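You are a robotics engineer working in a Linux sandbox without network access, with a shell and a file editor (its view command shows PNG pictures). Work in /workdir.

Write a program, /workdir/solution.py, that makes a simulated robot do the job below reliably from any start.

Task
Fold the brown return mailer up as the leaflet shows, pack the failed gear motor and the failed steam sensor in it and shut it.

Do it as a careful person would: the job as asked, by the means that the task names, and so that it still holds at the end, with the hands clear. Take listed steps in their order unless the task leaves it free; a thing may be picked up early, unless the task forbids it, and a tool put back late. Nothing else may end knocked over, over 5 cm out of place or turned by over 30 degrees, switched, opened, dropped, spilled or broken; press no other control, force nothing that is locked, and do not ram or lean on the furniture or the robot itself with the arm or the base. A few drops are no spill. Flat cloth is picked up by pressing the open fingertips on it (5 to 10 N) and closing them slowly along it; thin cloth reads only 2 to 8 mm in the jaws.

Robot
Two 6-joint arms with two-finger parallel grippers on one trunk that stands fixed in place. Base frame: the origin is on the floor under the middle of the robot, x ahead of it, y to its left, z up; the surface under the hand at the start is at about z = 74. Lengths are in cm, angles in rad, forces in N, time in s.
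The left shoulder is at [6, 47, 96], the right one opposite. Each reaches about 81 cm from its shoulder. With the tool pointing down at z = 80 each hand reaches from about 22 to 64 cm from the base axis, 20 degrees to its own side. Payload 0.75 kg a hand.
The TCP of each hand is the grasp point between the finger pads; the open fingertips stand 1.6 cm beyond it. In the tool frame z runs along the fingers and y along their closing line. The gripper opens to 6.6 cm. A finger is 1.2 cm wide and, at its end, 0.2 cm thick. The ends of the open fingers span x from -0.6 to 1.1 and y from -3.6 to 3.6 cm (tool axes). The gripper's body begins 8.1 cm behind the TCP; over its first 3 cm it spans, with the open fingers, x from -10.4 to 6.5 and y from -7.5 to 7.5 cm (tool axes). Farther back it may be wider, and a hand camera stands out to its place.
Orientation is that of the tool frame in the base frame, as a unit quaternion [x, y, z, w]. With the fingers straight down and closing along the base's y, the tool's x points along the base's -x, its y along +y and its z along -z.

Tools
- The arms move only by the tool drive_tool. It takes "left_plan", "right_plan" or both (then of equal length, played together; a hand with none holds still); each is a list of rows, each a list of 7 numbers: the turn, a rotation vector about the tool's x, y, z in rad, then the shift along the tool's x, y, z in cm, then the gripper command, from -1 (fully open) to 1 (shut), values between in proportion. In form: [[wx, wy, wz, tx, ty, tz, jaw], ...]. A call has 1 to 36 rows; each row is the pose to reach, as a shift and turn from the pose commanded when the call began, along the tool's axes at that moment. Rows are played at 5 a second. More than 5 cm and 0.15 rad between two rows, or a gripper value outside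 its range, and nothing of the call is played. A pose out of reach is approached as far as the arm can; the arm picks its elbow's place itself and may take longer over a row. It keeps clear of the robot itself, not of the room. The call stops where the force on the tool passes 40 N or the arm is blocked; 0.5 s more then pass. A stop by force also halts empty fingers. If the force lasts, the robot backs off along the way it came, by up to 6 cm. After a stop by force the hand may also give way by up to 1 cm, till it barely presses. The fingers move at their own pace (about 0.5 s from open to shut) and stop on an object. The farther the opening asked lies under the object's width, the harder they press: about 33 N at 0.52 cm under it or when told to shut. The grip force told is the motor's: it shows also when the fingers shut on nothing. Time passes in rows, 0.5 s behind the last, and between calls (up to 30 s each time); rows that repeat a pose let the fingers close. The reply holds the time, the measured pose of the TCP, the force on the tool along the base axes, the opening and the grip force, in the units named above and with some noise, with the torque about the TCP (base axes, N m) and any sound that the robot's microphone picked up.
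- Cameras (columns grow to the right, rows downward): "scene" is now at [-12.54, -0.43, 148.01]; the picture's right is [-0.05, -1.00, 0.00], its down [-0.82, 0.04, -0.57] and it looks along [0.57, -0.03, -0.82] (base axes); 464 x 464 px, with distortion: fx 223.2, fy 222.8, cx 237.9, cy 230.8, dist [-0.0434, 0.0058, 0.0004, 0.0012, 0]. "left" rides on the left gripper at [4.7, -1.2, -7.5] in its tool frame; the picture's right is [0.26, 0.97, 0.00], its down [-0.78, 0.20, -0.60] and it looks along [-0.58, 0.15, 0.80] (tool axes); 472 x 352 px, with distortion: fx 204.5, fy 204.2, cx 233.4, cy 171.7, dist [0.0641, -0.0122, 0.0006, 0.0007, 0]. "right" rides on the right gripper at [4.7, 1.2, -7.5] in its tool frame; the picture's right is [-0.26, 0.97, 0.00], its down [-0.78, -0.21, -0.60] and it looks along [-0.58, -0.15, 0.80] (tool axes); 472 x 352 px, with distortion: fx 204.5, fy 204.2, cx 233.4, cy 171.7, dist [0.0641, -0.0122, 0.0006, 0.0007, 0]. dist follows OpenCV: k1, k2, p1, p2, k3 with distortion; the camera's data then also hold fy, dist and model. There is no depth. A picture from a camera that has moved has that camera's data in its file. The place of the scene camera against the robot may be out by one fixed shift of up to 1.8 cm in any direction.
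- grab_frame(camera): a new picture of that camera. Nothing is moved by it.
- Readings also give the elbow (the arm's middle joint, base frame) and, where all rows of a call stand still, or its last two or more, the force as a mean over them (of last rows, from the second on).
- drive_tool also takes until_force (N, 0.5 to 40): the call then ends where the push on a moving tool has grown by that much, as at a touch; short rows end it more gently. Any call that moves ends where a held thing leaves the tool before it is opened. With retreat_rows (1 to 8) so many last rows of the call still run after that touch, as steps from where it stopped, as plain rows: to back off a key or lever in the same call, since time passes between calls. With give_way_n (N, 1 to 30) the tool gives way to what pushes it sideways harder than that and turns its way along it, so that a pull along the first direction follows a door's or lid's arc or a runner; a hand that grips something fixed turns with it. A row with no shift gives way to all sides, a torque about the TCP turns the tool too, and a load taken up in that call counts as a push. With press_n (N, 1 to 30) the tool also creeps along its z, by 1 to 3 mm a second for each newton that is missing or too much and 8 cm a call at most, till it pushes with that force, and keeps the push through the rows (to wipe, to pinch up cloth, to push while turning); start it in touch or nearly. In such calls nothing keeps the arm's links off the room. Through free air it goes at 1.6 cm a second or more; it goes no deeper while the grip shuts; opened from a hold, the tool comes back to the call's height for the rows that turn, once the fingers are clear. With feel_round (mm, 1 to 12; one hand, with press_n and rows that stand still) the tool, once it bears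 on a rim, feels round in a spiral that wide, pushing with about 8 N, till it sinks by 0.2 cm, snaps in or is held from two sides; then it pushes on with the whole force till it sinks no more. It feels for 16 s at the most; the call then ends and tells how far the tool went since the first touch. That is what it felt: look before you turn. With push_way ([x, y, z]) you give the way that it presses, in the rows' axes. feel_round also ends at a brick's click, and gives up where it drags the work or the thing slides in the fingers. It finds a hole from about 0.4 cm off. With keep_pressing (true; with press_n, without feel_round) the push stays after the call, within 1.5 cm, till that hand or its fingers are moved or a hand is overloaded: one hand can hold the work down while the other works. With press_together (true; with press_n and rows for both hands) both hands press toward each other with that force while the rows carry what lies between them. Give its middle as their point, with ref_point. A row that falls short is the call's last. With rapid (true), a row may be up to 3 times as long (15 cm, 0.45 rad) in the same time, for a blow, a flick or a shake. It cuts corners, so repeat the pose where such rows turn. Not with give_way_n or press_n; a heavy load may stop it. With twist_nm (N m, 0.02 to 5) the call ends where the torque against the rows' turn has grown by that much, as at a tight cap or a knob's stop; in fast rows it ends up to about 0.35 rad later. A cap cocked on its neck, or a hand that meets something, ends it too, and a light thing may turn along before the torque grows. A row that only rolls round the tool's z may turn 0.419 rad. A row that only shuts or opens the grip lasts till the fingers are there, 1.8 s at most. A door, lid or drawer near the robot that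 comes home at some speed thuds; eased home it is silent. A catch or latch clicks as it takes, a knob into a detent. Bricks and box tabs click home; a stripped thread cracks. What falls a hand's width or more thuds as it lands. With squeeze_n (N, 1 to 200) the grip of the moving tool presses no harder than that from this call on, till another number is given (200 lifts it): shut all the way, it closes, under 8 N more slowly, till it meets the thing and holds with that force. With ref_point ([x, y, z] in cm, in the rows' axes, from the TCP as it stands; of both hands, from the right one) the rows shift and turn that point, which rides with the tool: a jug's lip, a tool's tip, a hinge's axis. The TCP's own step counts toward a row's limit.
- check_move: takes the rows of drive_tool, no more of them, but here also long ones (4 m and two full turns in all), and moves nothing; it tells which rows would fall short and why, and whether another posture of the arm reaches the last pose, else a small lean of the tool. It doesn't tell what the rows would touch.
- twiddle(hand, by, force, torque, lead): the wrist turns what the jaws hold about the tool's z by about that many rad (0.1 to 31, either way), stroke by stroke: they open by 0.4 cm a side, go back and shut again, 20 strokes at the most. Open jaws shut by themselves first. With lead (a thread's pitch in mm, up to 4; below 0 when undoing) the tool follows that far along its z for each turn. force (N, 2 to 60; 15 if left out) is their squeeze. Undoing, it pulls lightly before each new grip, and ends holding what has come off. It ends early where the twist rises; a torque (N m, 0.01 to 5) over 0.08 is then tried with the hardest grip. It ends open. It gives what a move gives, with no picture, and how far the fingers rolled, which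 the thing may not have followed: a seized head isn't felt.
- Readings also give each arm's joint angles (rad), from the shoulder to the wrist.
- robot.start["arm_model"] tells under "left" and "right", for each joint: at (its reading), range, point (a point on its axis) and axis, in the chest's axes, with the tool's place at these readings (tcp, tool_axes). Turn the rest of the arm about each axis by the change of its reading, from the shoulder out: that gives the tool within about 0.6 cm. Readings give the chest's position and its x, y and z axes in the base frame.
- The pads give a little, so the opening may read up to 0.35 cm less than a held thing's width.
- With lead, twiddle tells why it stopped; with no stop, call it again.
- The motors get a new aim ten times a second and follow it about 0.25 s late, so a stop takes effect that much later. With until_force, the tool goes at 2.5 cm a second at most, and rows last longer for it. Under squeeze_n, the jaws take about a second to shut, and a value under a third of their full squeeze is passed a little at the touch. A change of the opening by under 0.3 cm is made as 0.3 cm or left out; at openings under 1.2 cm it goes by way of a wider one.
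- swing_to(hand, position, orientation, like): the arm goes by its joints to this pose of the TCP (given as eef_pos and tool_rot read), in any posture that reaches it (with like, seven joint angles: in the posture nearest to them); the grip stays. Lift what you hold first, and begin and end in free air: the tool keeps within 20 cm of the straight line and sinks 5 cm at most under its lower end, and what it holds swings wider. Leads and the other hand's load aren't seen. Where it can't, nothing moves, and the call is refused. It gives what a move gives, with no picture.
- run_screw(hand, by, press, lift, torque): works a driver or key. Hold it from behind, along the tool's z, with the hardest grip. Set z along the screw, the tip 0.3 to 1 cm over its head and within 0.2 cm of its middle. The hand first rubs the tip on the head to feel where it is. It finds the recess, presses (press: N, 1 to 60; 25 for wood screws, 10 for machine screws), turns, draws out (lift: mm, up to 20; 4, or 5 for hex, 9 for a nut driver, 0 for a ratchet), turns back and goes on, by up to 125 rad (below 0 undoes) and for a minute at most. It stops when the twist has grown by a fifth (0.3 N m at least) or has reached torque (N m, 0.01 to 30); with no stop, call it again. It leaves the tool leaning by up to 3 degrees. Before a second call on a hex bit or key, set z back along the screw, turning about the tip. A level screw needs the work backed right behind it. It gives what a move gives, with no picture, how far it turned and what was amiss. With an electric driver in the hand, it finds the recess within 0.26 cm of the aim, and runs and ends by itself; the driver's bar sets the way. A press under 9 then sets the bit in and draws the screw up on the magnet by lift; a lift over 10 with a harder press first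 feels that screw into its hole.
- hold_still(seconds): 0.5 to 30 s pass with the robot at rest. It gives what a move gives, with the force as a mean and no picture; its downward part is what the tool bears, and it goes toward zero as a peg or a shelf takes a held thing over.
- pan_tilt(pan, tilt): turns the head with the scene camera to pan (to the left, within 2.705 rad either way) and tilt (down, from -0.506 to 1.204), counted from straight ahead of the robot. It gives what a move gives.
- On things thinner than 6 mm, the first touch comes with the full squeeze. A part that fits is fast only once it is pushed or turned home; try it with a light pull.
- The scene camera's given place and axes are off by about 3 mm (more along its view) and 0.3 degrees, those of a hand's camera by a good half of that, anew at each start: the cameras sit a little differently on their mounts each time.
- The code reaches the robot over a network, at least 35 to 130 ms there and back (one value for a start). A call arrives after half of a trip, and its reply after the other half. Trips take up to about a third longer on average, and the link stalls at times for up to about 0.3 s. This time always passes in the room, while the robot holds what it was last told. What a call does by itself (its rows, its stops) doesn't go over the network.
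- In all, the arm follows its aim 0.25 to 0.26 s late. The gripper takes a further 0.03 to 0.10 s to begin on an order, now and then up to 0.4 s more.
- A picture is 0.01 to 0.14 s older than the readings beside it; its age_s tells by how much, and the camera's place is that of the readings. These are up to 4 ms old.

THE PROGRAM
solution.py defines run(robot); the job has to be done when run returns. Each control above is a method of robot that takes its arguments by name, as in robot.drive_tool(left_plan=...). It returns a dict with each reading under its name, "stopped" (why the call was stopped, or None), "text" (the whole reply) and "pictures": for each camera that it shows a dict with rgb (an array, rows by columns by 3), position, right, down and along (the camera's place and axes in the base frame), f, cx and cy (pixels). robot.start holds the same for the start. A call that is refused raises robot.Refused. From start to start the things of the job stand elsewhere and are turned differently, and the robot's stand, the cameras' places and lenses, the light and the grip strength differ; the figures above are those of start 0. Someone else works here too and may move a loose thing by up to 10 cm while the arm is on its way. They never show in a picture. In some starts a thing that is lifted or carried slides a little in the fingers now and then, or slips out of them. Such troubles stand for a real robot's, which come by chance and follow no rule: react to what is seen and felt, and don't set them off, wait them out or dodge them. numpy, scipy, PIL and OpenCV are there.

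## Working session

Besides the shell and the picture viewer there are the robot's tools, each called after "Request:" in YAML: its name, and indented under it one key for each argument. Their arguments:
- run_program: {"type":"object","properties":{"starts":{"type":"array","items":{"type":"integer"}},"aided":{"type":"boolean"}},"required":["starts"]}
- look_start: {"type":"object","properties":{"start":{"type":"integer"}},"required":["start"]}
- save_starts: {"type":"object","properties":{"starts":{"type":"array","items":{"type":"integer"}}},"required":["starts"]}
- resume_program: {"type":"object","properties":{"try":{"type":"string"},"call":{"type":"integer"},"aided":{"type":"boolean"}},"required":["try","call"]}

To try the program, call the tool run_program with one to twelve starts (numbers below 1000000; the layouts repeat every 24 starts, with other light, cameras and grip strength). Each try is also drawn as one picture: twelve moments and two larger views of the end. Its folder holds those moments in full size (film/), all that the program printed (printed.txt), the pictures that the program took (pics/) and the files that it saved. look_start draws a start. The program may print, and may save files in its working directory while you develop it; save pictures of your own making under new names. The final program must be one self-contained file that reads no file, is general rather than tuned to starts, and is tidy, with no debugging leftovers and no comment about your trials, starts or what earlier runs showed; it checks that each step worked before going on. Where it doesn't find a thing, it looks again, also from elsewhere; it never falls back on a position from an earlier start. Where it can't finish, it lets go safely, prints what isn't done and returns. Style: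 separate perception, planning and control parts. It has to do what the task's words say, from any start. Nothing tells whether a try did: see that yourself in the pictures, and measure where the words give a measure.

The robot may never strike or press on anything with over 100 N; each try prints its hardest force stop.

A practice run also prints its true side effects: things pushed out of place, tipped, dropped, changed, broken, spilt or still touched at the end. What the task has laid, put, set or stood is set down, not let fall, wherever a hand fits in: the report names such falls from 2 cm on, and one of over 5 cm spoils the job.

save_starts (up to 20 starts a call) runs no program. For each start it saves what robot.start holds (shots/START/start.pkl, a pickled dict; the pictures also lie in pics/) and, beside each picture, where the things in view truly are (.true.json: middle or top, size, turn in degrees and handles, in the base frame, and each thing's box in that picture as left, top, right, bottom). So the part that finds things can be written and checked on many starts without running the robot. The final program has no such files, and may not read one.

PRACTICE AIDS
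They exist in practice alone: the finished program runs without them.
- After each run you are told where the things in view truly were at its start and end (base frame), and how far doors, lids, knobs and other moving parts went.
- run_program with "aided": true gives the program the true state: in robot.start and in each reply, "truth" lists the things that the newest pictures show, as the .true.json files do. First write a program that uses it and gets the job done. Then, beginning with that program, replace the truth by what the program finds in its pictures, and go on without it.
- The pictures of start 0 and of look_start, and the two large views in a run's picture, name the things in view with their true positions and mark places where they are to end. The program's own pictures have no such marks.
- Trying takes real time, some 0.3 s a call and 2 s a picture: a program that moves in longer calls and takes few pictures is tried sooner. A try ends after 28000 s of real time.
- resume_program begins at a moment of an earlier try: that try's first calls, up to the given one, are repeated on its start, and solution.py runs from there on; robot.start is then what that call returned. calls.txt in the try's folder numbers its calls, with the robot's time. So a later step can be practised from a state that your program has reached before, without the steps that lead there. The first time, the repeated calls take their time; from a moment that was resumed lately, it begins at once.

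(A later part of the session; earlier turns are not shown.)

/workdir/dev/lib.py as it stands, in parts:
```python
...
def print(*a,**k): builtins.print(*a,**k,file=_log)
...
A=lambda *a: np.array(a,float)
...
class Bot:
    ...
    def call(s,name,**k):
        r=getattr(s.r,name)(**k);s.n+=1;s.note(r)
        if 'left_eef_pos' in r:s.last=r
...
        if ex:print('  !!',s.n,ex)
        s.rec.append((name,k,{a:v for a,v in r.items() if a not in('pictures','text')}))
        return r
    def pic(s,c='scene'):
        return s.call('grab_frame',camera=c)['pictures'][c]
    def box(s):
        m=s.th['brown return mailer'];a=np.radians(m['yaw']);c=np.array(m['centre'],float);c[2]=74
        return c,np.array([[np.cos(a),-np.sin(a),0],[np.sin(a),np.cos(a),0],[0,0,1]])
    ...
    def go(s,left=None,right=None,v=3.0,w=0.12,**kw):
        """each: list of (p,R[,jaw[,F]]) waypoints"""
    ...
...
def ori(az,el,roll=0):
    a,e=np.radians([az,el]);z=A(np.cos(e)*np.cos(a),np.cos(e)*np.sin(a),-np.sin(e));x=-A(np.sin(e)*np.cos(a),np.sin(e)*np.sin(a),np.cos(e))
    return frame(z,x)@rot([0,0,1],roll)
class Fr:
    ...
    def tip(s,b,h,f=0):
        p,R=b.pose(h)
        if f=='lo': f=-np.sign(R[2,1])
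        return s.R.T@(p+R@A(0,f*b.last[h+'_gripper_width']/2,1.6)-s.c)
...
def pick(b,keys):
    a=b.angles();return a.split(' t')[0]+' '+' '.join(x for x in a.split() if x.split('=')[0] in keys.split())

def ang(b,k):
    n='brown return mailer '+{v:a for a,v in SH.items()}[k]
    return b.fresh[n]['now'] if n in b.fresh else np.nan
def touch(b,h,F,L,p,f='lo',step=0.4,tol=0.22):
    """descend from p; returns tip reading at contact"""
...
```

```bash
cd /workdir; cat dev/lib.py; cat dev/dry.py; cat dev/mont.py
```

```text
import numpy as np, cv2, pickle, builtins
_log=open('log.txt','a',buffering=1) if 'runs' in __import__('os').getcwd() else None
def print(*a,**k): builtins.print(*a,**k,file=_log)
from scipy.spatial.transform import Rotation as Rot
np.set_printoptions(precision=2,suppress=True,linewidth=200)
A=lambda *a: np.array(a,float)
def unit(v): v=np.asarray(v,float); return v/np.linalg.norm(v)
def frame(z, x=None, y=None):
    z=unit(z)
    if x is None:
        x=np.cross(y,z)
    x=np.array(x,float);x=unit(x-z*(x@z))
    return np.column_stack([x,np.cross(z,x),z])
def rot(axis,deg): return Rot.from_rotvec(unit(axis)*np.radians(deg)).as_matrix()
def rv(R): return Rot.from_matrix(R).as_rotvec()
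def rod(a,t):
    K=np.array([[0,-a[2],a[1]],[a[2],0,-a[0]],[-a[1],a[0],0]]);return np.eye(3)+np.sin(t)*K+(1-np.cos(t))*K@K
class Kin:
    J=[0,1,3,4,5,6]
    def __init__(s,m):
        s.at=np.array(m['at'])[s.J];s.rng=np.array(m['range'])[s.J];s.pt=np.array(m['point'])[s.J]+[0,0,96];s.ax=np.array([unit(m['axis'][j]) for j in s.J])
        s.tcp=np.array(m['tcp'])+[0,0,96];s.R=Rot.from_matrix(np.array(m['tool_axes']).T).as_matrix()
    def fk(s,q,full=False):
        R=np.eye(3);t=np.zeros(3);P=[];Ax=[]
        for i in range(6):
            P.append(R@s.pt[i]+t);Ax.append(R@s.ax[i])
            Ri=rod(s.ax[i],q[i]-s.at[i]);t=t+R@(s.pt[i]-Ri@s.pt[i]);R=R@Ri
        p=R@s.tcp+t
        return (p,R@s.R,np.array(P),np.array(Ax)) if full else (p,R@s.R)
    def jac(s,q):
        p,R,P,Ax=s.fk(q,True);return np.vstack([np.cross(Ax,p-P).T,Ax.T])
    def ik(s,p,R,q,n=60):
        q=np.array(q,float)
        for _ in range(n):
            p0,R0,P,Ax=s.fk(q,True);e=np.r_[p-p0,20*rv(R@R0.T)]
            if np.linalg.norm(e)<1e-2:break
            J=np.vstack([np.cross(Ax,p0-P).T,20*Ax.T])
            d=np.linalg.solve(J.T@J+0.5*np.eye(6),J.T@e);d*=min(1,0.3/np.abs(d).max())
            q=np.clip(q+d,s.rng[:,0],s.rng[:,1])
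        return q,np.linalg.norm(e)
def project(cam,P):
    d=np.atleast_2d(P)-cam['position'];z=d@cam['along'];x=d@cam['right']/z;y=d@cam['down']/z
    k1,k2,p1,p2,k3=cam['dist'];r=x*x+y*y;g=1+k1*r+k2*r*r+k3*r**3
    return np.c_[cam['cx']+cam['f']*(x*g+2*p1*x*y+p2*(r+2*x*x)),cam['cy']+cam['fy']*(y*g+p1*(r+2*y*y)+2*p2*x*y)]
def rays(cam,uv):
    K=np.array([[cam['f'],0,cam['cx']],[0,cam['fy'],cam['cy']],[0,0,1]])
    n=cv2.undistortPointsIter(np.asarray(uv,float).reshape(-1,1,2),K,np.array(cam['dist'],float),None,None,(3,30,1e-6)).reshape(-1,2)
    return n[:,:1]*cam['right']+n[:,1:]*cam['down']+np.array(cam['along'])
SH={'front wall':'F','back wall':'B','lid':'L','tuck flap':'T','left front ear':'lfe','right front ear':'rfe','left back ear':'lbe','right back ear':'rbe',
 'left outer wall':'lo','left wall top':'lt','left inner wall':'li','right outer wall':'ro','right wall top':'rt','right inner wall':'ri','left lid wing':'lw','right lid wing':'rw'}
KP=A(60,240,210,30,100,15);LAG=A(1.5,11,7.5,2,4,1)*1e-3
DRY=False;PLAT_X=17.8;PLAT_Z=84
def _box(x,y,z,d=1.5):
    g=[np.linspace(a,b,max(2,int(abs(b-a)/d)+1)) for a,b in(x,y,z)];G=np.stack(np.meshgrid(*g,indexing='ij'),-1)
    m=np.ones(G.shape[:3],bool);m[1:-1,1:-1,1:-1]=False;return G[m]
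BODY=np.vstack([_box((-2.3,2.5),(-7.7,7.7),(-10.2,-7.6)),_box((4,6.5),(-2,2),(-9.3,-7)),_box((-10.8,-6),(-2.2,2.2),(-14,-9.8)),_box((-4,2),(-2,2),(-14,-10)),_box((-2.8,2.8),(-2.8,2.8),(-23,-14))])
FING=np.array([(x*(0.6+0.35*min(d,6.3))+0.25,0.1+y*(0.1+0.42*min(d,6.2)),1.6-d) for d in np.arange(0,9.1,1) for x in(-1,0,1) for y in(0,1)])
HAND_BODY0=2*len(FING)
def hand_pts(jaw):
    w=(1-jaw)*3.3/2;f=FING+[0,w,0];return np.vstack([f,f*[1,-1,1],BODY])
class Bot:
    def __init__(s,robot,cmd=None):
        s.r=robot;s.last=robot.start;s.n=0
        s.cmd={h:s.pose(h) for h in('left','right')} if cmd is None else cmd
        s.jaw={h:(1.0 if s.last[h+'_gripper_width']<0.2 else 1-s.last[h+'_gripper_width']/3.3) for h in('left','right')}
        s.jaw={h:float(np.clip(v,-1,1)) for h,v in s.jaw.items()}
        s.th={};s.rec=[];s.note(s.last);s.hist=[]
        am=robot.start.get('arm_model') or pickle.load(open('/workdir/shots/23/start.pkl','rb'))['arm_model']
        s.K={h:Kin(am[h]) for h in s.cmd};s.des={};s.q={};s.lag={}
        for h in s.K: s.sync(h)
    def pose(s,h): return np.array(s.last[h+'_eef_pos']),Rot.from_quat(s.last[h+'_tool_rot']).as_matrix()
    def note(s,r):
        s.fresh={}
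        for t in r.get('truth') or []:
            s.fresh[t['name']]=s.th[t['name']]=t
    def call(s,name,**k):
        r=getattr(s.r,name)(**k);s.n+=1;s.note(r)
        if 'left_eef_pos' in r:s.last=r
        ex=[l for l in r['text'].split('\n') if not l.startswith(('time','left_','right_','chest','head pan','left joints','right joints','taken','stops so far'))]
        if ex:print('  !!',s.n,ex)
        s.rec.append((name,k,{a:v for a,v in r.items() if a not in('pictures','text')}))
        return r
    def pic(s,c='scene'):
        return s.call('grab_frame',camera=c)['pictures'][c]
    def box(s):
        m=s.th['brown return mailer'];a=np.radians(m['yaw']);c=np.array(m['centre'],float);c[2]=74
        return c,np.array([[np.cos(a),-np.sin(a),0],[np.sin(a),np.cos(a),0],[0,0,1]])
    def angles(s):
        o=' '.join(f"{v}={s.fresh['brown return mailer '+k]['now']:.1f}" for k,v in SH.items() if 'brown return mailer '+k in s.fresh)
        m=s.fresh.get('brown return mailer')
        return (f"{m['centre']} {m['yaw']} t{m['tilt']} " if m else '')+o
    def show(s,tag='',hands=('left','right')):
        o=f"[{s.n}] {tag} t={s.last['time']}"
        for h in hands:
            p,R=s.pose(h);o+=f" | {h[0]} p{p} e{p-s.des[h][0]} F{np.array(s.last[h+'_force']).round(0)} w{s.last[h+'_gripper_width']}"
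        print(o,'|',s.angles())
    def check(s,h,p,R,jaw,q):
        s.now=getattr(s,'now',{});P=p+hand_pts(jaw)@R.T;s.now[h]=P;m=[]
        if ((P[:,0]<PLAT_X)&(P[:,2]<PLAT_Z)).any():m.append('platform')
        if P[HAND_BODY0:,2].min()<74.3:m.append('table')
        o='left' if h=='right' else 'right'
        if o in s.now:
            d=np.linalg.norm(P[:,None]-s.now[o][None],axis=2).min()
            if d<1.5:m.append(f'hands{d:.0f}')
        if abs(q[4])<0.15:m.append('wrist singular')
        k=(s.n,h,tuple(m))
        if m and k!=getattr(s,'_k',{}).get(h):builtins.print('   CHECK call',s.n+1,h,m,p,q)
        s._k={**getattr(s,'_k',{}),h:k}
    def sync(s,h):
        s.cmd[h]=s.pose(h);s.des[h]=(*s.pose(h),s.jaw[h],np.zeros(3));s.q[h]=np.array(s.last[h+'_joint angles'])[Kin.J];s.lag[h]=np.zeros(6)
    def go(s,left=None,right=None,v=3.0,w=0.12,**kw):
        """each: list of (p,R[,jaw[,F]]) waypoints"""
        W={h:x for h,x in(('left',left),('right',right)) if x is not None}
        W={h:([x] if isinstance(x,tuple) else x) for h,x in W.items()}
        rows={h:[] for h in W};cur={h:s.des[h] for h in W}
        for i in range(max(len(x) for x in W.values())):
            nx={}
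            for h in W:
                a=W[h][min(i,len(W[h])-1)]
                nx[h]=(cur[h][0] if a[0] is None else np.array(a[0],float),cur[h][1] if a[1] is None else a[1],a[2] if len(a)>2 and a[2] is not None else cur[h][2],np.array(a[3],float) if len(a)>3 else np.zeros(3))
            n=max(1,max(int(np.ceil(max(np.linalg.norm(nx[h][0]-cur[h][0])/v,np.linalg.norm(rv(cur[h][1].T@nx[h][1]))/w,np.linalg.norm(nx[h][3]-cur[h][3])/4))) for h in W))
            for h in W:
                d=rv(cur[h][1].T@nx[h][1]);K=s.K[h]
                for k in range(1,n+1):
                    p=cur[h][0]+(nx[h][0]-cur[h][0])*k/n;R=cur[h][1]@Rot.from_rotvec(d*k/n).as_matrix();F=cur[h][3]+(nx[h][3]-cur[h][3])*k/n
                    q,e=K.ik(p,R,s.q[h])
                    if e>0.5: raise Exception(f'IK {h} {p} {e} {q}')
                    if DRY: s.check(h,p,R,nx[h][2],q)
                    s.lag[h]=np.clip(s.lag[h]+3*(q-s.q[h]),-LAG,LAG);s.q[h]=q
                    J=K.jac(q);dx=J@(s.lag[h]+(J[:3].T@F/100+J[3:].T@np.cross(R@A(0,0,0.016),F))/KP)
                    rows[h].append((p+dx[:3],Rot.from_rotvec(dx[3:]).as_matrix()@R,nx[h][2]))
            cur=nx
        N=len(next(iter(rows.values())))
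        for h in W: s.des[h]=cur[h]
        for a in range(0,N,36):
            k={}
            for h in W:
                p0,R0=s.cmd[h]
                k[h+'_plan']=[[*map(float,rv(R0.T@R)),*map(float,R0.T@(p-p0)),float(j)] for p,R,j in rows[h][a:a+36]]
            r=s.call('drive_tool',**k,**kw)
            for h in W:
                p,R,j=rows[h][a:a+36][-1];s.cmd[h]=(p,R);s.jaw[h]=j
                if any(x.startswith(h+' hand out of reach') for x in r): s.sync(h)
            s.hist.append((s.n,dict(s.cmd),dict(s.jaw),dict(s.des)))
            if r['stopped']:
                for h in s.cmd: s.sync(h)
                break
        return r
    def save(s): pickle.dump((s.hist,s.rec),open('hist.pkl','wb'))
def ori(az,el,roll=0):
    a,e=np.radians([az,el]);z=A(np.cos(e)*np.cos(a),np.cos(e)*np.sin(a),-np.sin(e));x=-A(np.sin(e)*np.cos(a),np.sin(e)*np.sin(a),np.cos(e))
    return frame(z,x)@rot([0,0,1],roll)
class Fr:
    def __init__(s,c,R): s.c=c;s.R=R
    def __call__(s,p,O,jaw=1,f=0,F=(0,0,0)):
        """tip (finger f: -1,0,1 along tool y; 'lo' the lower one) at p in this frame"""
        R=s.R@O
        if f=='lo': f=-np.sign(R[2,1])
        w=(1-jaw)*3.3
        return (s.c+s.R@np.array(p,float)-R@A(0,f*w/2,1.6),R,jaw,s.R@A(*F))
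    def tip(s,b,h,f=0):
        p,R=b.pose(h)
        if f=='lo': f=-np.sign(R[2,1])
        return s.R.T@(p+R@A(0,f*b.last[h+'_gripper_width']/2,1.6)-s.c)
def boxfr(x,y,yaw):
    return Fr(A(x,y,74),rot([0,0,1],yaw))
def pick(b,keys):
    a=b.angles();return a.split(' t')[0]+' '+' '.join(x for x in a.split() if x.split('=')[0] in keys.split())

def ang(b,k):
    n='brown return mailer '+{v:a for a,v in SH.items()}[k]
    return b.fresh[n]['now'] if n in b.fresh else np.nan
def touch(b,h,F,L,p,f='lo',step=0.4,tol=0.22):
    """descend from p; returns tip reading at contact"""
    p=np.array(p,float)
    for i in range(8):
        b.go(**{h:L(p)});t=F.tip(b,h,f)
        if t[2]-p[2]>tol and i: return t
        p[2]-=step
    return t
import sys;sys.path.insert(0,'/workdir/dev')
import os;os.chdir('/workdir/tmp')
from lib import *
import lib,json,glob,runpy
class Fake:
    class Refused(Exception):pass
    def __init__(s,n):
        s.start=pickle.load(open(f'/workdir/shots/{n}/start.pkl','rb'));th={}
        for f in glob.glob(f'/workdir/shots/{n}/pics/*.true.json'):
            for t in json.load(open(f))['things']: th[t['name']]=t
        for k in SH: th['brown return mailer '+k]={'name':'brown return mailer '+k,'now':45.}
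        s.start['truth']=list(th.values());s.r=dict(s.start);s.r['text']=''
        s.K={h:Kin(s.start['arm_model'][h]) for h in('left','right')}
        s.c={h:(np.array(s.r[h+'_eef_pos']),Rot.from_quat(s.r[h+'_tool_rot']).as_matrix()) for h in s.K}
    def drive_tool(s,**k):
        for h in s.K:
            if h+'_plan' not in k:continue
            p0,R0=s.c[h];q=np.array(s.r[h+'_joint angles'])[Kin.J];pr=np.zeros(6)
            for r in k[h+'_plan']:
                r=np.array(r);p=p0+R0@r[3:6];R=R0@Rot.from_rotvec(r[:3]).as_matrix();q,e=s.K[h].ik(p,R,q)
                if np.linalg.norm(r[3:6]-pr[3:6])>5 or np.linalg.norm(rv(Rot.from_rotvec(pr[:3]).as_matrix().T@Rot.from_rotvec(r[:3]).as_matrix()))>0.15:print('ROW TOO LONG',h)
                pr=r
            s.c[h]=(p,R);w=(1-r[6])*3.3
            z=min((p+R@A(0,f*w/2,1.6))[2] for f in(-1,1));p=p+[0,0,max(0,74.3-z)]
            s.r[h+'_eef_pos']=list(p);s.r[h+'_tool_rot']=list(Rot.from_matrix(R).as_quat());s.r[h+'_joint angles']=list(np.insert(q,2,0));s.r[h+'_gripper_width']=w
        s.r['time']+=0.5+0.2*len(k[h+'_plan'] if h+'_plan' in k else k['left_plan'])
        return dict(s.r)
    def __getattr__(s,n): return lambda **k: dict(s.r)
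lib.DRY=True
f=Fake(int(sys.argv[1]))
runpy.run_path('/workdir/solution.py')['run'](f);print('time',f.r['time'])
import sys,cv2,numpy as np,glob
# mont.py run cols scale names...
def mont(ims,cols):
    h=max(i.shape[0] for i in ims);w=max(i.shape[1] for i in ims)
    ims=[cv2.copyMakeBorder(i,0,h-i.shape[0],0,w-i.shape[1],0) for i in ims]
    while len(ims)%cols: ims.append(np.zeros_like(ims[0]))
    return np.vstack([np.hstack(ims[i:i+cols]) for i in range(0,len(ims),cols)])
if __name__=='__main__':
    run=glob.glob(f'/workdir/runs/{sys.argv[1]}_*')[0];cols=int(sys.argv[2]);sc=float(sys.argv[3]);ims=[]
    for n in sys.argv[4:]:
        for f in sorted(glob.glob(f'{run}/pics/*{n}*.png')):
            im=cv2.imread(f)
            if 'scene' in f:
                import json;from lib import project
                c={k:np.array(v) for k,v in json.load(open(f[:-3]+'json')).items()};u=project(c,[[37,0,80]])[0].astype(int)
                im=cv2.resize(cv2.getRectSubPix(im,(157,117),(float(u[0]),float(u[1]))),(472,352),interpolation=cv2.INTER_CUBIC)
            else: im=im[::-1,::-1].copy()
            im=(255*(im/255.)**0.75).astype(np.uint8)
            im=cv2.resize(im,None,fx=sc,fy=sc,interpolation=cv2.INTER_CUBIC)
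            cv2.putText(im,f.split('/')[-1][:-4],(4,16),0,0.55,(0,255,255),2);ims.append(im)
    cv2.imwrite('/workdir/tmp/a.png',mont(ims,cols))
```

Request:
run_program:
  starts: [23]
  aided: true

```text
start 23: the program ran to its end; ended at 20 s after 23 calls; force stops 0; side effects: wr box is still touched; wr box front is still touched; picture: runs/017_start23/film.png
truly, at the start (base frame, cm): brown return mailer middle [35.1, -1.9, 74.1], turned -82.0 degrees; failed gear motor middle [39.5, 29.3, 74.9], turned -104.0 degrees; brown return mailer inside top [35.5, -1.9, 74.3], turned -82.0 degrees; failed steam sensor middle [30.6, -28.9, 74.9], turned -89.0 degrees; brown return mailer right inner wall middle [37.6, -19.4, 74.1], turned to -0.0 degrees (shut 90.0, open 0.0); brown return mailer right wall top middle [37.2, -16.2, 74.1], turned to -0.0 degrees (shut 90.0, open 0.0); brown return mailer right outer wall middle [36.7, -13.0, 74.1], turned to -0.0 degrees (shut 90.0, open 0.0); brown return mailer right front ear middle [29.0, -13.0, 74.1], turned to -0.0 degrees (shut 90.0, open 0.0); brown return mailer right back ear middle [44.1, -10.8, 74.1], turned to 0.0 degrees (shut 90.0, open 0.0); brown return mailer left inner wall middle [32.6, 15.5, 74.1], turned to -0.0 degrees (shut 90.0, open 0.0); brown return mailer left wall top middle [33.0, 12.4, 74.1], turned to -0.0 degrees (shut 90.0, open 0.0); brown return mailer left outer wall middle [33.5, 9.2, 74.1], turned to -0.0 degrees (shut 90.0, open 0.0); brown return mailer left front ear middle [26.1, 7.0, 74.1], turned to -0.0 degrees (shut 90.0, open 0.0); brown return mailer left back ear middle [41.2, 9.2, 74.1], turned to 0.0 degrees (shut 90.0, open 0.0);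 brown return mailer right lid wing middle [51.7, -8.9, 74.1], turned to 0.0 degrees (shut 90.0, open 0.0); brown return mailer front wall middle [27.4, -3.0, 74.1], turned to 0.0 degrees (shut 90.0, open 0.0)
truly, at the end (base frame, cm): brown return mailer middle [35.2, -2.0, 74.1], turned -82.0 degrees; failed gear motor middle [39.5, 29.3, 74.9], turned -104.0 degrees; brown return mailer inside top [35.6, -2.0, 74.3], turned -82.0 degrees; failed steam sensor middle [30.6, -28.9, 74.9], turned -89.0 degrees; brown return mailer left outer wall middle [33.6, 9.1, 74.2], turned to 0.1 degrees (shut 90.0, open 0.0); brown return mailer left front ear middle [26.1, 6.9, 74.2], turned to 0.1 degrees (shut 90.0, open 0.0); brown return mailer front wall middle [27.5, -3.1, 74.1], turned to 0.0 degrees (shut 90.0, open 0.0); brown return mailer right front ear middle [29.0, -13.1, 74.2], turned to 0.0 degrees (shut 90.0, open 0.0); brown return mailer left wall top middle [33.1, 12.3, 74.2], turned to -0.0 degrees (shut 90.0, open 0.0); brown return mailer left back ear middle [41.3, 9.1, 74.1], turned to 0.0 degrees (shut 90.0, open 0.0); brown return mailer right outer wall middle [36.8, -13.2, 74.2], turned to 0.0 degrees (shut 90.0, open 0.0); brown return mailer back wall middle [42.9, -0.9, 74.2], turned to -0.0 degrees (shut 90.0, open 0.0); brown return mailer left inner wall middle [32.6, 15.4, 74.2], turned to -0.0 degrees (shut 90.0, open 0.0); brown return mailer right wall top middle [37.2, -16.4, 74.2], turned to -0.0 degrees (shut 90.0, open 0.0); brown return mailer right inner wall middle [37.7, -19.5, 74.2], turned to -0.0 degrees (shut 90.0, open 0.0); brown return mailer right back ear middle [44.2, -10.9, 74.2], turned to -0.0 degrees (shut 90.0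, open 0.0)
truly, parts that move: brown return mailer right inner wall turns from 90 (shut) to 0 (open) degrees: -0 at the start, -0 to -0 on the way, -0 at the end; brown return mailer right wall top turns from 90 (shut) to 0 (open) degrees: -0 at the start, -0 to -0 on the way, -0 at the end; brown return mailer right outer wall turns from 90 (shut) to 0 (open) degrees: -0 at the start, -0 to -0 on the way, 0 at the end; brown return mailer right front ear turns from 90 (shut) to 0 (open) degrees: -0 at the start, -0.1 to -0 on the way, 0 at the end; brown return mailer right back ear turns from 90 (shut) to 0 (open) degrees: 0 at the start, 0 to 0 on the way, -0 at the end; brown return mailer left inner wall turns from 90 (shut) to 0 (open) degrees: -0 at the start, -0 to -0 on the way, -0 at the end; brown return mailer left wall top turns from 90 (shut) to 0 (open) degrees: -0 at the start, -0 to -0 on the way, -0 at the end; brown return mailer left outer wall turns from 90 (shut) to 0 (open) degrees: -0 at the start, -0 to 0.1 on the way, 0.1 at the end
```

```bash
cd /workdir; cut -c1-190 runs/017*/log.txt; cd dev; python mont.py 017 3 0.9 ''
```

```text
3  R [13.23 -6.87  1.89] [0. 0. 2.] [35.1, -1.9, 74.1] -82.0 F=0.0 rfe=0.0
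8 down R [13.27 -6.96  0.23] [ 7.37 -5.07 18.  ] [35.1, -2.0, 74.1] -82.0 F=0.0 rfe=0.0
10 slide R [13.27 -7.    0.23] [ 0.  0. -3.] [35.1, -2.0, 74.1] -82.0 F=0.0 rfe=0.0
11 slide R [12.67 -6.6   0.59] [ 2.55 -3.39  0.  ] [35.1, -2.0, 74.1] -82.0 F=0.0 rfe=-0.0
12 slide R [12.59 -6.63  0.5 ] [ 6.38 -4.94  7.  ] [35.1, -2.0, 74.1] -82.0 F=0.0 rfe=-0.1
13 slide R [12.48 -6.54  0.5 ] [ 8.22 -6.2   9.  ] [35.1, -2.0, 74.1] -82.0 F=0.0 rfe=-0.1
14 press R [12.34 -6.48  0.48] [ 5.37  2.27 10.  ] [35.1, -2.0, 74.1] -82.0 F=0.0 rfe=-0.1
16 5 R [11.27 -7.46  0.67] [ 0.  0. -5.] [35.1, -2.0, 74.1] -82.0 F=0.0 rfe=-0.0
17 10 R [11.09 -7.24  1.17] [-1.56  3.25 -4.  ] [35.1, -2.0, 74.1] -82.0 F=0.0 rfe=0.0
18 20 R [11.14 -7.27  1.76] [-0.14 -0.99 -5.  ] [35.2, -2.0, 74.1] -82.0 F=0.0 rfe=0.0
19 30 R [11.01 -7.33  2.24] [ 0.  0. -6.] [35.2, -2.0, 74.1] -82.0 F=0.0 rfe=0.0
20 45 R [10.58 -7.38  3.02] [-1.13 -0.85 -5.  ] [35.2, -2.0, 74.1] -82.0 F=0.0 rfe=0.0
21 60 R [10.06 -7.35  3.48] [ 0.85 -1.13 -5.  ] [35.2, -2.0, 74.1] -82.0 F=0.0 rfe=0.0
22 release R [11.6  -6.82  6.15] [-4.39  4.66 -4.  ] [35.2, -2.0, 74.1] -82.0 F=0.0 rfe=0.0
23  R [11.6  -6.82  6.15] [-4.39  4.66 -4.  ] [35.2, -2.0, 74.1] -82.0 F=0.0 rfe=0.0
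```

View /workdir/tmp/a.png

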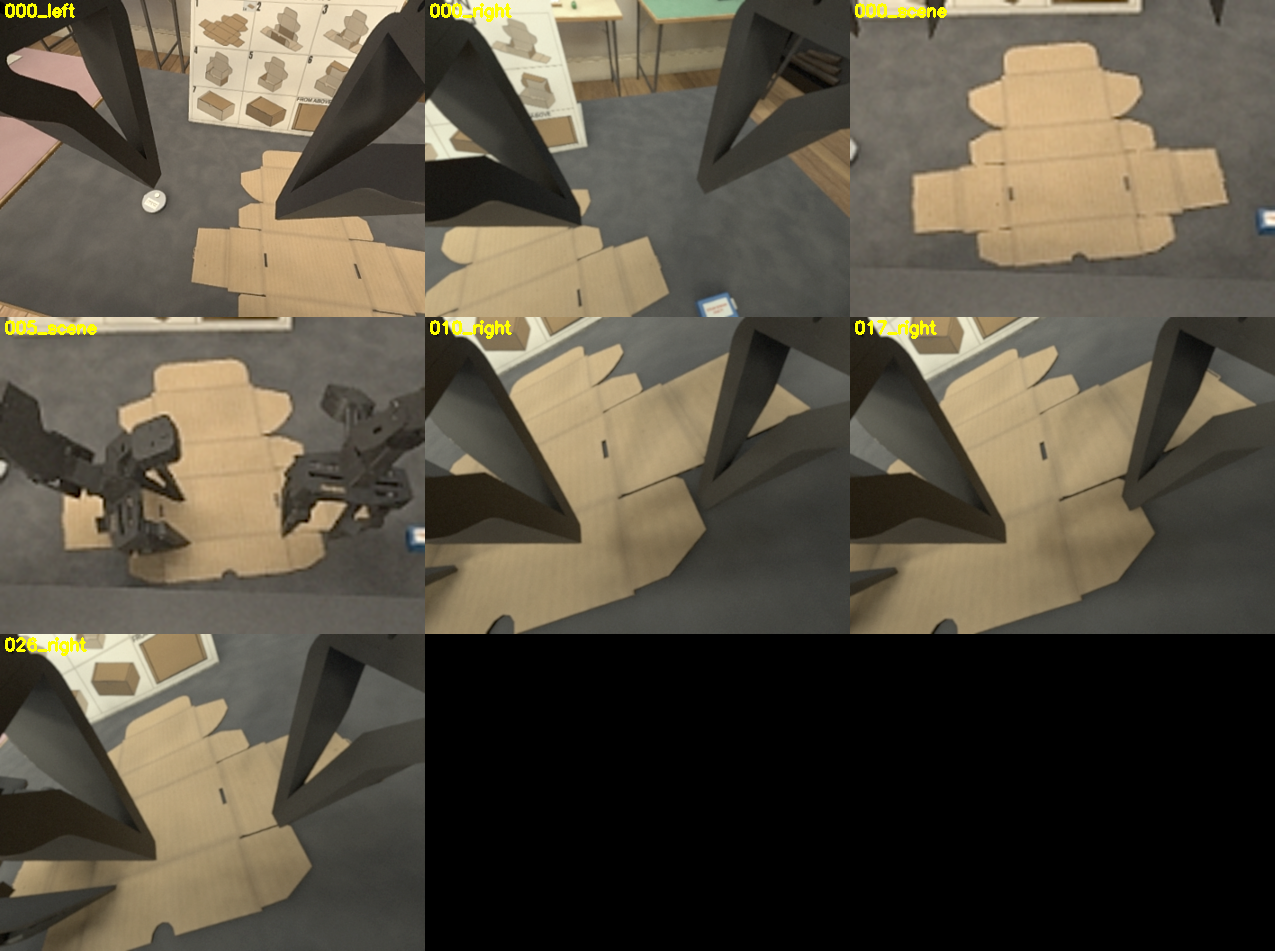

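```bash
cd /workdir; ls runs/; ls runs/017*; for r in 013 014 015 016; do echo == $r; cut -c1-150 runs/${r}*/log.txt | head -30; done
```

```text
003_start23
004_start23
005_start23
006_start23
007_start23
008_start23
009_start2
010_start2
011_start2
012_start1
012_start23
013_start2
014_start2
015_start23
016_start23
017_start23
calls.txt
film
film.png
log.txt
pics
printed.txt
solution.py
== 013
2  L [ -3.14 -11.98   1.9 ] [1.2  1.89 2.  ] R [0.03 1.05 1.91] [ 4.97 -0.51  4.  ] [39.8, -1.9, 74.1] -121.0 F=0
4 down L [ -3.14 -12.     0.12] [-3.42 -7.89 16.  ] R [-0.38  1.21  1.34] [ 4.12 -1.03 25.  ] [39.8, -1.9, 74.1] -121.0 F=0
5  L [ -2.84 -10.81   0.09] [ -3.42 -13.72   8.  ] R [-0.4   1.21  1.35] [ 3.6  -0.17 25.  ] [39.8, -1.9, 74.1] -121.0 F=0
6 press L [ -2.81 -10.74   0.09] [ 0.86 -5.32  2.  ] R [-0.41  1.21  1.35] [ 4.97 -0.51 25.  ] [39.8, -1.9, 74.1] -121.0 F=0
7 5 L [ -2.82 -10.77   0.26] [ 3.95 -4.63 -6.  ] R [-0.42  1.21  1.35] [ 3.09  0.69 23.  ] [39.8, -1.9, 74.1] -121.0 F=2
8 10 L [ -2.85 -10.76   0.57] [ 1.89 -7.03 -7.  ] R [-0.44  1.21  1.35] [ 3.6  -0.17 23.  ] [39.8, -1.9, 74.1] -121.0 F=5
9 20 L [ -3.31 -10.04   1.7 ] [ 0.86  0.52 -6.  ] R [-0.45  1.22  1.36] [ 3.26 -1.54 25.  ] [39.8, -1.9, 74.1] -121.0 F=0
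10 30 L [-4.29 -9.    2.64] [ 0.  0. -5.] R [-0.47  1.22  1.36] [ 2.74 -0.68 23.  ] [39.8, -1.9, 74.1] -121.0 F=0
11 45 L [-4.09 -8.65  3.46] [-0.34 -1.37 -4.  ] R [-0.47  1.21  1.36] [ 3.6  -0.17 24.  ] [39.8, -1.9, 74.1] -121.0 F=0
13 release L [ -3.01 -10.72   5.39] [ 1.71  6.86 -4.  ] R [-0.47  1.21  1.36] [ 2.74 -0.68 25.  ] [39.8, -1.9, 74.1] -121.0 F=0
14 2s L [ -3.01 -10.74   5.41] [ 1.71  6.86 -4.  ] R [-0.5   1.21  1.36] [ 2.74 -0.68 23.  ] [39.8, -1.9, 74.1] -121.0 F=0
15  L [ -3.01 -10.74   5.41] [ 1.71  6.86 -4.  ] R [-0.5   1.21  1.36] [ 2.74 -0.68 23.  ] [39.8, -1.9, 74.1] -121.0 F=0
== 014
3  L [ -3.14 -11.96   1.79] [-0.52  0.86  2.  ] [39.8, -1.9, 74.1] -121.0 F=0.0
6 down L [ -3.26 -12.2    0.11] [ -5.48 -10.29  15.  ] [39.8, -1.9, 74.1] -121.0 F=0.0
7  L [ -2.95 -11.1    0.1 ] [ -3.59 -11.49   9.  ] [39.8, -1.9, 74.1] -121.0 F=0.0
8 press L [ -3.06 -10.28   0.21] [ 1.21 -9.77 -2.  ] [40.2, -2.1, 74.1] -122.0 F=0.2
10 4 L [-5.48 -6.98  1.53] [-0.85 -6.35  2.  ] [40.3, -2.2, 74.1] -123.0 F=0.0
11 8 L [-5.32 -7.14  1.59] [ 0.52 -0.86 -4.  ] [40.3, -2.2, 74.1] -123.0 F=0.0
12 12 L [-5.33 -7.12  1.71] [ 0.  0. -5.] [40.3, -2.2, 74.1] -123.0 F=0.0
== 015
3  R [14.1  -7.12  2.01] [0.14 0.99 2.  ] [35.1, -1.9, 74.1] -82.0 F=0.0 rfe=0.0
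5 down R [13.88 -7.22  0.45] [12.75 -9.87 17.  ] [35.1, -1.9, 74.1] -82.0 F=0.0 rfe=0.0
  !! 6 ['stopped in row 2 (right hand): the force on the tool passed its limit at 40 N (the readings are from after the stop); the commanded pose is n
6  R [13.57 -6.95  0.47] [-1.98  0.28  1.  ] [35.1, -1.9, 74.1] -82.0 F=0.0 rfe=0.0
7 press R [12.78 -7.48  0.59] [-1.42  4.24 -2.  ] [35.1, -1.9, 74.1] -82.0 F=0.0 rfe=-0.0
9 5 R [12.66 -7.48  0.64] [ 8.63 -3.23 -4.  ] [35.1, -1.9, 74.1] -82.0 F=0.0 rfe=0.0
10 10 R [11.88 -7.62  1.27] [-0.14 -0.99 -4.  ] [35.2, -1.6, 74.1] -82.0 F=0.0 rfe=0.7
11 20 R [11.69 -7.58  2.04] [ 0.  0. -5.] [35.2, -1.6, 74.1] -82.0 F=0.0 rfe=0.7
12 30 R [11.52 -7.67  2.67] [-0.14 -0.99 -4.  ] [35.2, -1.6, 74.1] -82.0 F=0.0 rfe=0.7
13 45 R [10.95 -7.8   3.45] [ 0.  0. -5.] [35.2, -1.6, 74.1] -82.0 F=0.0 rfe=0.7
14 60 R [10.37 -7.72  3.9 ] [ 0.99 -0.14 -4.  ] [35.2, -1.6, 74.1] -82.0 F=0.0 rfe=0.7
15 release R [11.62 -7.06  6.22] [-3.4   4.52 -5.  ] [35.2, -1.6, 74.1] -82.0 F=0.0 rfe=0.7
16  R [11.62 -7.06  6.22] [-3.4   4.52 -5.  ] [35.2, -1.6, 74.1] -82.0 F=0.0 rfe=0.7
== 016
  IK right [ 30.81 -14.8   90.23] 1.8651056513708717 [0.75 0.19 1.93 0.44 0.91 3.05]
  IK right [ 30.53 -14.62  89.72] 4.124051899684507 [0.76 0.18 1.96 0.44 0.86 3.05]
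  IK right [ 30.25 -14.45  89.22] 6.460783368519931 [0.78 0.18 1.99 0.45 0.81 3.05]
  IK right [ 29.97 -14.27  88.72] 8.890130609979753 [0.79 0.17 2.01 0.44 0.77 3.05]
  !! 1 ['right hand out of reach, approached as far as the arm can: row 23 (row 23: joint 6 at its end (1 is at the shoulder); short by 0.4 cm and 0.0
  IK right [ 30.75 -14.62  87.46] 1.4552031025977257 [0.75 0.24 1.96 0.47 0.83 3.05]
  IK right [ 30.45 -14.17  84.55] 2.623023973356985 [0.77 0.29 2.01 0.51 0.72 3.05]
  IK right [ 30.14 -13.73  81.63] 3.570354014533874 [0.79 0.35 2.04 0.57 0.61 3.05]
  IK right [ 29.83 -13.28  78.72] 4.188649059267692 [0.81 0.42 2.06 0.65 0.5  3.05]
  !! 2 ['right hand out of reach, approached as far as the arm can: row 1 (row 1: joint 6 at its end (1 is at the shoulder); short by 2.2 cm and 0.087
3  R [14.58 -4.85 13.13] [0. 0. 1.] [35.1, -1.9, 74.1] -82.0 F=0.0 rfe=-0.0
  IK right [ 30.67 -14.65  87.46] 1.0500354983314504 [0.75 0.23 1.98 0.49 0.82 3.05]
  IK right [ 30.46 -14.31  85.08] 1.9180094537326495 [0.77 0.28 2.01 0.52 0.73 3.05]
  IK right [ 30.25 -13.97  82.69] 2.664053266926813 [0.78 0.33 2.03 0.56 0.64 3.05]
  IK right [ 30.04 -13.62  80.31] 3.246559742065892 [0.8  0.38 2.05 0.61 0.56 3.05]
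  IK right [ 29.83 -13.28  77.92] 3.6105997794634224 [0.81 0.44 2.06 0.68 0.49 3.05]
  !! 5 ['right hand out of reach, approached as far as the arm can: row 1 (row 1: joint 6 at its end (1 is at the shoulder); short by 0.9 cm and 0.035
  IK right [ 30.48 -14.54  85.37] 1.0586932205271142 [0.76 0.27 2.01 0.53 0.74 3.05]
  IK right [ 30.26 -14.12  82.75] 1.983836219660322 [0.77 0.32 2.04 0.57 0.65 3.05]
  IK right [ 30.05 -13.7   80.14] 2.751857714543424 [0.79 0.39 2.05 0.63 0.56 3.05]
  IK right [ 29.83 -13.28  77.52] 3.310981611973494 [0.81 0.46 2.06 0.69 0.48 3.05]
  !! 6 ['right hand out of reach, approached as far as the arm can: row 1 (row 1: joint 6 at its end (1 is at the shoulder); short by 1.0 cm and 0.035
6 down R [14.63 -5.41  8.88] [-0.71  2.12  2.  ] [35.1, -1.9, 74.1] -82.0 F=0.0 rfe=-0.0
  IK right [ 30.42 -14.87  85.65] 2.423892716759802 [0.75 0.25 2.03 0.53 0.74 3.05]
  IK right [ 30.22 -14.73  85.68] 4.844750244356025 [0.77 0.24 2.04 0.52 0.71 3.05]
  IK right [ 30.02 -14.6   85.7 ] 7.384445546624887 [0.78 0.23 2.05 0.5  0.68 3.05]
  !! 8 ['right hand out of reach, approached as far as the arm can: row 1 (row 1: joint 6 at its end (1 is at the shoulder); short by 0.4 cm and 0.087
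8 slide R [14.67 -5.62  8.65] [0.14 0.99 3.  ] [35.1, -1.9, 74.1] -82.0 F=0.0 rfe=-0.0
  IK right [ 30.34 -15.03  85.47] 2.3879168244203615 [0.75 0.25 2.04 0.54 0.73 3.05]
  IK right [ 30.2  -14.98  85.54] 4.703461436703482 [0.76 0.24 2.05 0.52 0.7  3.05]
```

```bash
cd /workdir; for r in 007 008; do echo == $r; tail -n 28 runs/${r}*/solution.py | cut -c1-200; cut -c1-100,190-330 runs/${r}*/printed.txt | head -24; done
```

```text
== 007
import sys,time; sys.path.insert(0,'/workdir/dev')
from lib import *
def run(robot):
    b=Bot(robot);F=Fr(*b.box());t0=time.time()
    OL=ori(10,55);OR=ori(180,38,-90)
    def sh(t): print(b.n,t,'R',F.tip(b,'right','lo'),b.last['right_force'],b.angles().split(' F=')[0],' '.join(x for x in b.angles().split() if x[:2] in('ro','rt','ri')))
    b.go(left=F([-3,0,12],OL),right=F([22,2.5,15],OR,-1,'lo'))
    b.go(left=F([-3,0,2],OL),right=F([22,2.5,2],OR,-1,'lo'));sh('')
    b.go(left=F([-3,0,-0.5],OL),right=F([22,2.5,0.1],OR,-1,'lo'));sh('')
    b.pic('right')
    for x in (21.5,21,20.5,20,19.5,19):
        b.go(right=F([x,2.5,0.4],OR,-1,'lo'));sh(f'x{x}')
    b.pic('right')
    for x,z in ((19,1),(19,1.5),(19,2),(19,2.5),(18.5,3),(18,3.5),(17,4)):
        b.go(right=F([x,2.5,z],OR,-1,'lo'));sh(f'x{x} z{z}')
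        if z in(2,4): b.pic('right')
    b.pic();print(time.time()-t0);b.save()
== 008
from lib import *
def run(robot):
    b=Bot(robot);F=Fr(*b.box());t0=time.time()
    OL=ori(10,55);OR=ori(170,55)
    def sh(t): print(b.n,t,'L',F.tip(b,'left'),np.round(b.last['left_force']),'R',F.tip(b,'right'),np.round(b.last['right_force']),pick(b,'F lfe rfe'))
    b.go(left=F([-10,0,12],OL),right=F([10,0,12],OR))
    b.go(left=F([-10,0,2],OL),right=F([10,0,2],OR));sh('');b.pic()
    b.go(left=F([-10,0,0],OL),right=F([10,0,0],OR));sh('')
    F=boxfr(39,0,-90)
    b.go(left=F([-10,0,0],OL),right=F([10,0,0],OR),v=1);sh('slid')
    b.go(left=F([-10,0,3],OL),right=F([10,0,3],OR));sh('')
    F=Fr(*b.box())
    b.go(left=[F([-3,2,3],OL),F([-3,2,-0.5],OL)],right=[F([4,-12,3],OR),F([4,-12,2],OR)]);sh('');b.pic()
    F=Fr(*b.box())
    def arc(a,r,x=4): return F([x,-4.9-r*np.cos(np.radians(a)),0.5+r*np.sin(np.radians(a))],OR)
    b.go(right=F([4,-12,0],OR));sh('down')
    b.go(right=F([4,-11,0.3],OR));sh('')
    b.go(right=F([4,-9.7,0.3],OR));sh('press')
    for a in (10,20,30,45):
        b.go(right=arc(a,5));sh(a)
    b.go(right=arc(45,8));sh('release')
    b.call('hold_still',seconds=3);sh('3s')
    b.pic();sh('')
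    for top in (70,90,110,130,150):
        b.go(right=[F([4,-13,5],OR),F([4,-13,1.5],OR),arc(10,4)]+[arc(a,4) for a in range(20,top+1,10)],v=1);sh(top)
        b.go(right=[arc(a,4) for a in range(top,9,-10)]+[F([4,-13,1.5],OR)],v=1);sh('back')
        b.call('hold_still',seconds=3);sh('3s')
    b.pic();b.call('hold_still',seconds=20);sh('20s');print(time.time()-t0);b.save()
```

View /workdir/start0/pics/000_scene.png

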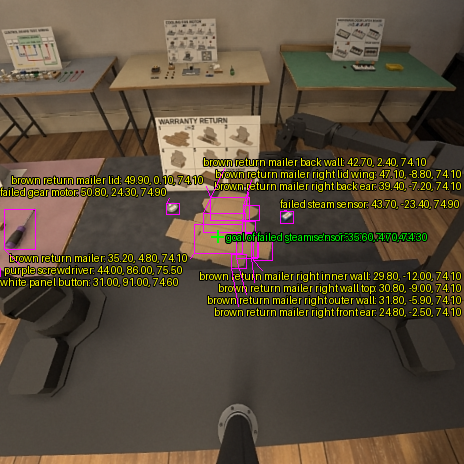

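```bash
cd /workdir; ls runs/007*; cut -c1-200 runs/007*/printed.txt | head -30; cat runs/007*/log.txt 2>/dev/null | cut -c1-200 | head -30; cat shots/23/pics/*scene*.true.json | python -c "
import json,sys
d=json.load(sys.stdin)
print(d.keys())
for t in d['things'][:5]: print(t)"
```

```text
calls.txt
film
film.png
hist.pkl
log.txt
pics
printed.txt
solution.py
2  R [21.84  2.44  2.56] [-2.9, -1.1, 3.1] [35.1, -1.9, 74.1] -82.0 t0 ro=-0 rt=-0 ri=-0
3  R [21.81  2.34  0.65] [-5.6, -2.9, 6.0] [35.1, -1.9, 74.1] -82.0 t0 ro=0 rt=-0 ri=-0
5 x21.5 R [21.34  2.35  0.71] [-4.1, -1.8, 1.9] [35.1, -1.9, 74.1] -82.0 t0 ro=0 rt=-0 ri=-0
6 x21 R [20.83  2.37  0.74] [-4.5, -2.1, 2.3] [35.1, -1.9, 74.1] -82.0 t0 ro=0 rt=-0 ri=-0
7 x20.5 R [20.68  2.47  0.73] [-6.0, -4.8, 5.1] [35.1, -2.0, 74.1] -82.0 t0 ro=0 rt=-0 ri=-0
8 x20 R [20.67  2.7   0.74] [-5.1, -6.1, 3.5] [35.1, -2.0, 74.1] -82.0 t0 ro=0 rt=-0 ri=-0
9 x19.5 R [20.65  2.92  0.7 ] [-3.9, -7.1, 4.1] [35.1, -2.0, 74.1] -82.0 t0 ro=0 rt=-0 ri=-0
10 x19 R [20.66  3.33  0.67] [-5.0, -9.4, 3.7] [35.1, -2.0, 74.1] -82.0 t0 ro=0 rt=-0 ri=-0
12 x19 z1 R [20.65  3.26  0.66] [1.2, -7.0, 0.8] [35.1, -2.0, 74.1] -82.0 t0 ro=0 rt=-0 ri=0
13 x19 z1.5 R [20.64  3.15  0.73] [4.9, -6.1, -6.0] [35.1, -2.0, 74.1] -82.0 t0 ro=0 rt=-0 ri=0
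14 x19 z2 R [20.59  3.15  1.17] [3.8, -5.7, -5.5] [35.1, -2.0, 74.1] -82.0 t0 ro=0 rt=2 ri=2
16 x19 z2.5 R [20.49  3.16  1.81] [4.7, -4.5, -4.4] [35.1, -2.0, 74.1] -82.0 t0 ro=0 rt=5 ri=5
17 x18.5 z3 R [20.36  3.23  2.32] [4.4, -7.3, -3.2] [35.2, -1.9, 74.1] -82.0 t0 ro=-0 rt=7 ri=8
18 x18 z3.5 R [20.12  3.33  2.92] [3.9, -10.4, -2.4] [35.2, -1.9, 74.1] -81.0 t0 ro=-0 rt=10 ri=11
19 x17 z4 R [19.91  3.48  3.36] [0.5, -14.5, 0.9] [35.2, -1.9, 74.1] -81.0 t0 ro=-0 rt=12 ri=14
29.036062240600586
dict_keys(['time_s', 'things'])
{'name': 'brown return mailer', 'centre': [35.1, -1.9, 74.1], 'size': [16.6, 9.8, 0.3], 'yaw': -82.0, 'tilt': 0, 'foot_top_z': [74.0, 74.3], 'box': [223, 159, 272, 187]}
{'name': 'failed gear motor', 'centre': [39.5, 29.3, 74.9], 'size': [4.9, 4.9, 1.9], 'yaw': -104.0, 'tilt': 0, 'foot_top_z': [74.0, 75.9], 'box': [154, 153, 169, 166]}
{'name': 'brown return mailer inside', 'top': [35.5, -1.9, 74.3], 'size': [12.2, 7.1], 'yaw': -82.0}
{'name': 'failed steam sensor', 'centre': [30.6, -28.9, 74.9], 'size': [5.4, 2.8, 1.8], 'yaw': -89.0, 'tilt': 0, 'foot_top_z': [74.0, 75.8], 'box': [316, 180, 333, 190]}
{'name': 'brown return mailer right inner wall', 'centre': [37.6, -19.4, 74.1], 'handles': [[37.9, -21.4, 74.1]], 'moves': 'turns', 'axis': [-0.99, -0.14, 0.0], 'pivot': [37.2, -16.6, 74.1], 'now': -0.0, 'shut_open': [90.0, 0.0], 'box': [285, 158, 306, 181]}
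```

```bash
cd /workdir; cat > solution.py <<'E'
import sys,time; sys.path.insert(0,'/workdir/dev')
from lib import *
def run(robot):
    b=Bot(robot);F=Fr(*b.box());t0=time.time()
    OL=ori(10,55);OR=ori(180,40,-90)
    def sh(t): print(b.n,t,'R',F.tip(b,'right','lo'),np.round(F.R.T@b.last['right_force']),pick(b,'ro rt ri'))
    L=lambda p,f=(0,0,0):F(p,OR,-1,'lo',f);Y=2.8
    b.go(left=F([-3,0,12],OL,-1),right=L([21.3,Y,15]))
    b.go(left=F([-3,0,2],OL,-1),right=L([21.3,Y,2]));sh('')
    b.go(left=F([-3,0,0.6],OL,-1,0,[0,0,-18]));sh('')
    t=touch(b,'right',F,L,[21.3,Y,1.2]);z=t[2];sh('down')
    x=t[0]
    for i in range(6):
        x-=0.3;b.go(right=L([x,Y,z]));sh('slide')
        if F.tip(b,'right','lo')[0]-x>0.4:break
    x=F.tip(b,'right','lo')[0];f=7
    def arc(a,r,f=0,x0=14.8):
        u=A(np.cos(np.radians(a)),0,np.sin(np.radians(a)));return L(A(x0,Y,z)+r*u,-f*u)
    b.go(right=arc(0,x-14.8,f));sh('press')
    for a in (5,10,20,30,45,60):
        b.go(right=arc(a,x-14.8,f));sh(a)
    b.pic('right')
    b.go(right=arc(a,8));sh('release')
    b.call('hold_still',seconds=3);sh('3s')
    b.pic('right');sh('')
    if ang(b,'ri')+ang(b,'rt')<10:return
    for top in (45,60,90):
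        b.go(right=[arc(30,8),L([22,Y,z+0.3]),L([19.5,Y,z+0.3])]+[arc(a,4.6) for a in range(20,top+1,10)],v=2);sh(top)
        b.go(right=[arc(a,4.6) for a in range(top,9,-20)]+[L([22,Y,z+0.3])],v=2);sh('back')
        b.pic('right')
    b.pic();b.call('hold_still',seconds=5);sh('5s');print(time.time()-t0);b.save()
E
python dev/dry.py 23 | grep -v '!!\|^[0-9]'
```

```text
time 34.899999999999984
```

Request:
run_program:
  starts: [23]
  aided: true

```text
start 23: the program ran to its end; ended at 24 s after 19 calls; force stops 1, the hardest at 40 N; side effects: wr box is still touched; picture: runs/018_start23/film.png
truly, at the start (base frame, cm): brown return mailer middle [35.1, -1.9, 74.1], turned -82.0 degrees; failed gear motor middle [39.5, 29.3, 74.9], turned -104.0 degrees; brown return mailer inside top [35.5, -1.9, 74.3], turned -82.0 degrees; failed steam sensor middle [30.6, -28.9, 74.9], turned -89.0 degrees; brown return mailer right inner wall middle [37.6, -19.4, 74.1], turned to -0.0 degrees (shut 90.0, open 0.0); brown return mailer right wall top middle [37.2, -16.2, 74.1], turned to -0.0 degrees (shut 90.0, open 0.0); brown return mailer right outer wall middle [36.7, -13.0, 74.1], turned to -0.0 degrees (shut 90.0, open 0.0); brown return mailer right front ear middle [29.0, -13.0, 74.1], turned to -0.0 degrees (shut 90.0, open 0.0); brown return mailer right back ear middle [44.1, -10.8, 74.1], turned to 0.0 degrees (shut 90.0, open 0.0); brown return mailer left inner wall middle [32.6, 15.5, 74.1], turned to -0.0 degrees (shut 90.0, open 0.0); brown return mailer left wall top middle [33.0, 12.4, 74.1], turned to -0.0 degrees (shut 90.0, open 0.0); brown return mailer left outer wall middle [33.5, 9.2, 74.1], turned to -0.0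 degrees (shut 90.0, open 0.0); brown return mailer left front ear middle [26.1, 7.0, 74.1], turned to -0.0 degrees (shut 90.0, open 0.0); brown return mailer left back ear middle [41.2, 9.2, 74.1], turned to 0.0 degrees (shut 90.0, open 0.0); brown return mailer right lid wing middle [51.7, -8.9, 74.1], turned to 0.0 degrees (shut 90.0, open 0.0); brown return mailer front wall middle [27.4, -3.0, 74.1], turned to 0.0 degrees (shut 90.0, open 0.0)
truly, at the end (base frame, cm): brown return mailer middle [35.1, -1.6, 74.1], turned -82.0 degrees; failed gear motor middle [39.5, 29.3, 74.9], turned -104.0 degrees; brown return mailer inside top [35.5, -1.6, 74.3], turned -82.0 degrees; failed steam sensor middle [30.6, -28.9, 74.9], turned -89.0 degrees; brown return mailer left outer wall middle [33.6, 9.5, 74.2], turned to 0.0 degrees (shut 90.0, open 0.0); brown return mailer back wall middle [42.8, -0.6, 74.2], turned to 0.0 degrees (shut 90.0, open 0.0); brown return mailer front wall middle [27.4, -2.7, 74.2], turned to 0.0 degrees (shut 90.0, open 0.0); brown return mailer left back ear middle [41.3, 9.4, 74.2], turned to 0.0 degrees (shut 90.0, open 0.0); brown return mailer left front ear middle [26.1, 7.4, 74.2], turned to 0.0 degrees (shut 90.0, open 0.0); brown return mailer right inner wall middle [37.4, -19.1, 74.2], turned to 0.0 degrees (shut 90.0, open 0.0); brown return mailer left wall top middle [33.1, 12.7, 74.2], turned to -0.0 degrees (shut 90.0, open 0.0); brown return mailer right wall top middle [37.0, -16.0, 74.2], turned to -0.0 degrees (shut 90.0, open 0.0); brown return mailer right outer wall middle [36.6, -12.8, 74.2], turned to 0.0 degrees (shut 90.0, open 0.0); brown return mailer left inner wall middle [32.7, 15.9, 74.2], turned to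 -0.0 degrees (shut 90.0, open 0.0); brown return mailer right back ear middle [44.0, -10.6, 74.2], turned to 0.0 degrees (shut 90.0, open 0.0); brown return mailer lid middle [50.4, 0.5, 74.2], turned to 0.0 degrees (shut 90.0, open 0.0)
truly, parts that move: brown return mailer right inner wall turns from 90 (shut) to 0 (open) degrees: -0 at the start, -0 to -0 on the way, 0 at the end; brown return mailer right wall top turns from 90 (shut) to 0 (open) degrees: -0 at the start, -0 to -0 on the way, -0 at the end; brown return mailer right outer wall turns from 90 (shut) to 0 (open) degrees: -0 at the start, -0 to -0 on the way, 0 at the end; brown return mailer right front ear turns from 90 (shut) to 0 (open) degrees: -0 at the start, -0 to -0 on the way, -0 at the end; brown return mailer right back ear turns from 90 (shut) to 0 (open) degrees: 0 at the start, 0 to 0 on the way, 0 at the end; brown return mailer left inner wall turns from 90 (shut) to 0 (open) degrees: -0 at the start, -0 to -0 on the way, -0 at the end; brown return mailer left wall top turns from 90 (shut) to 0 (open) degrees: -0 at the start, -0 to -0 on the way, -0 at the end; brown return mailer left outer wall turns from 90 (shut) to 0 (open) degrees: -0 at the start, -0 to 0.1 on the way, 0 at the end
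```

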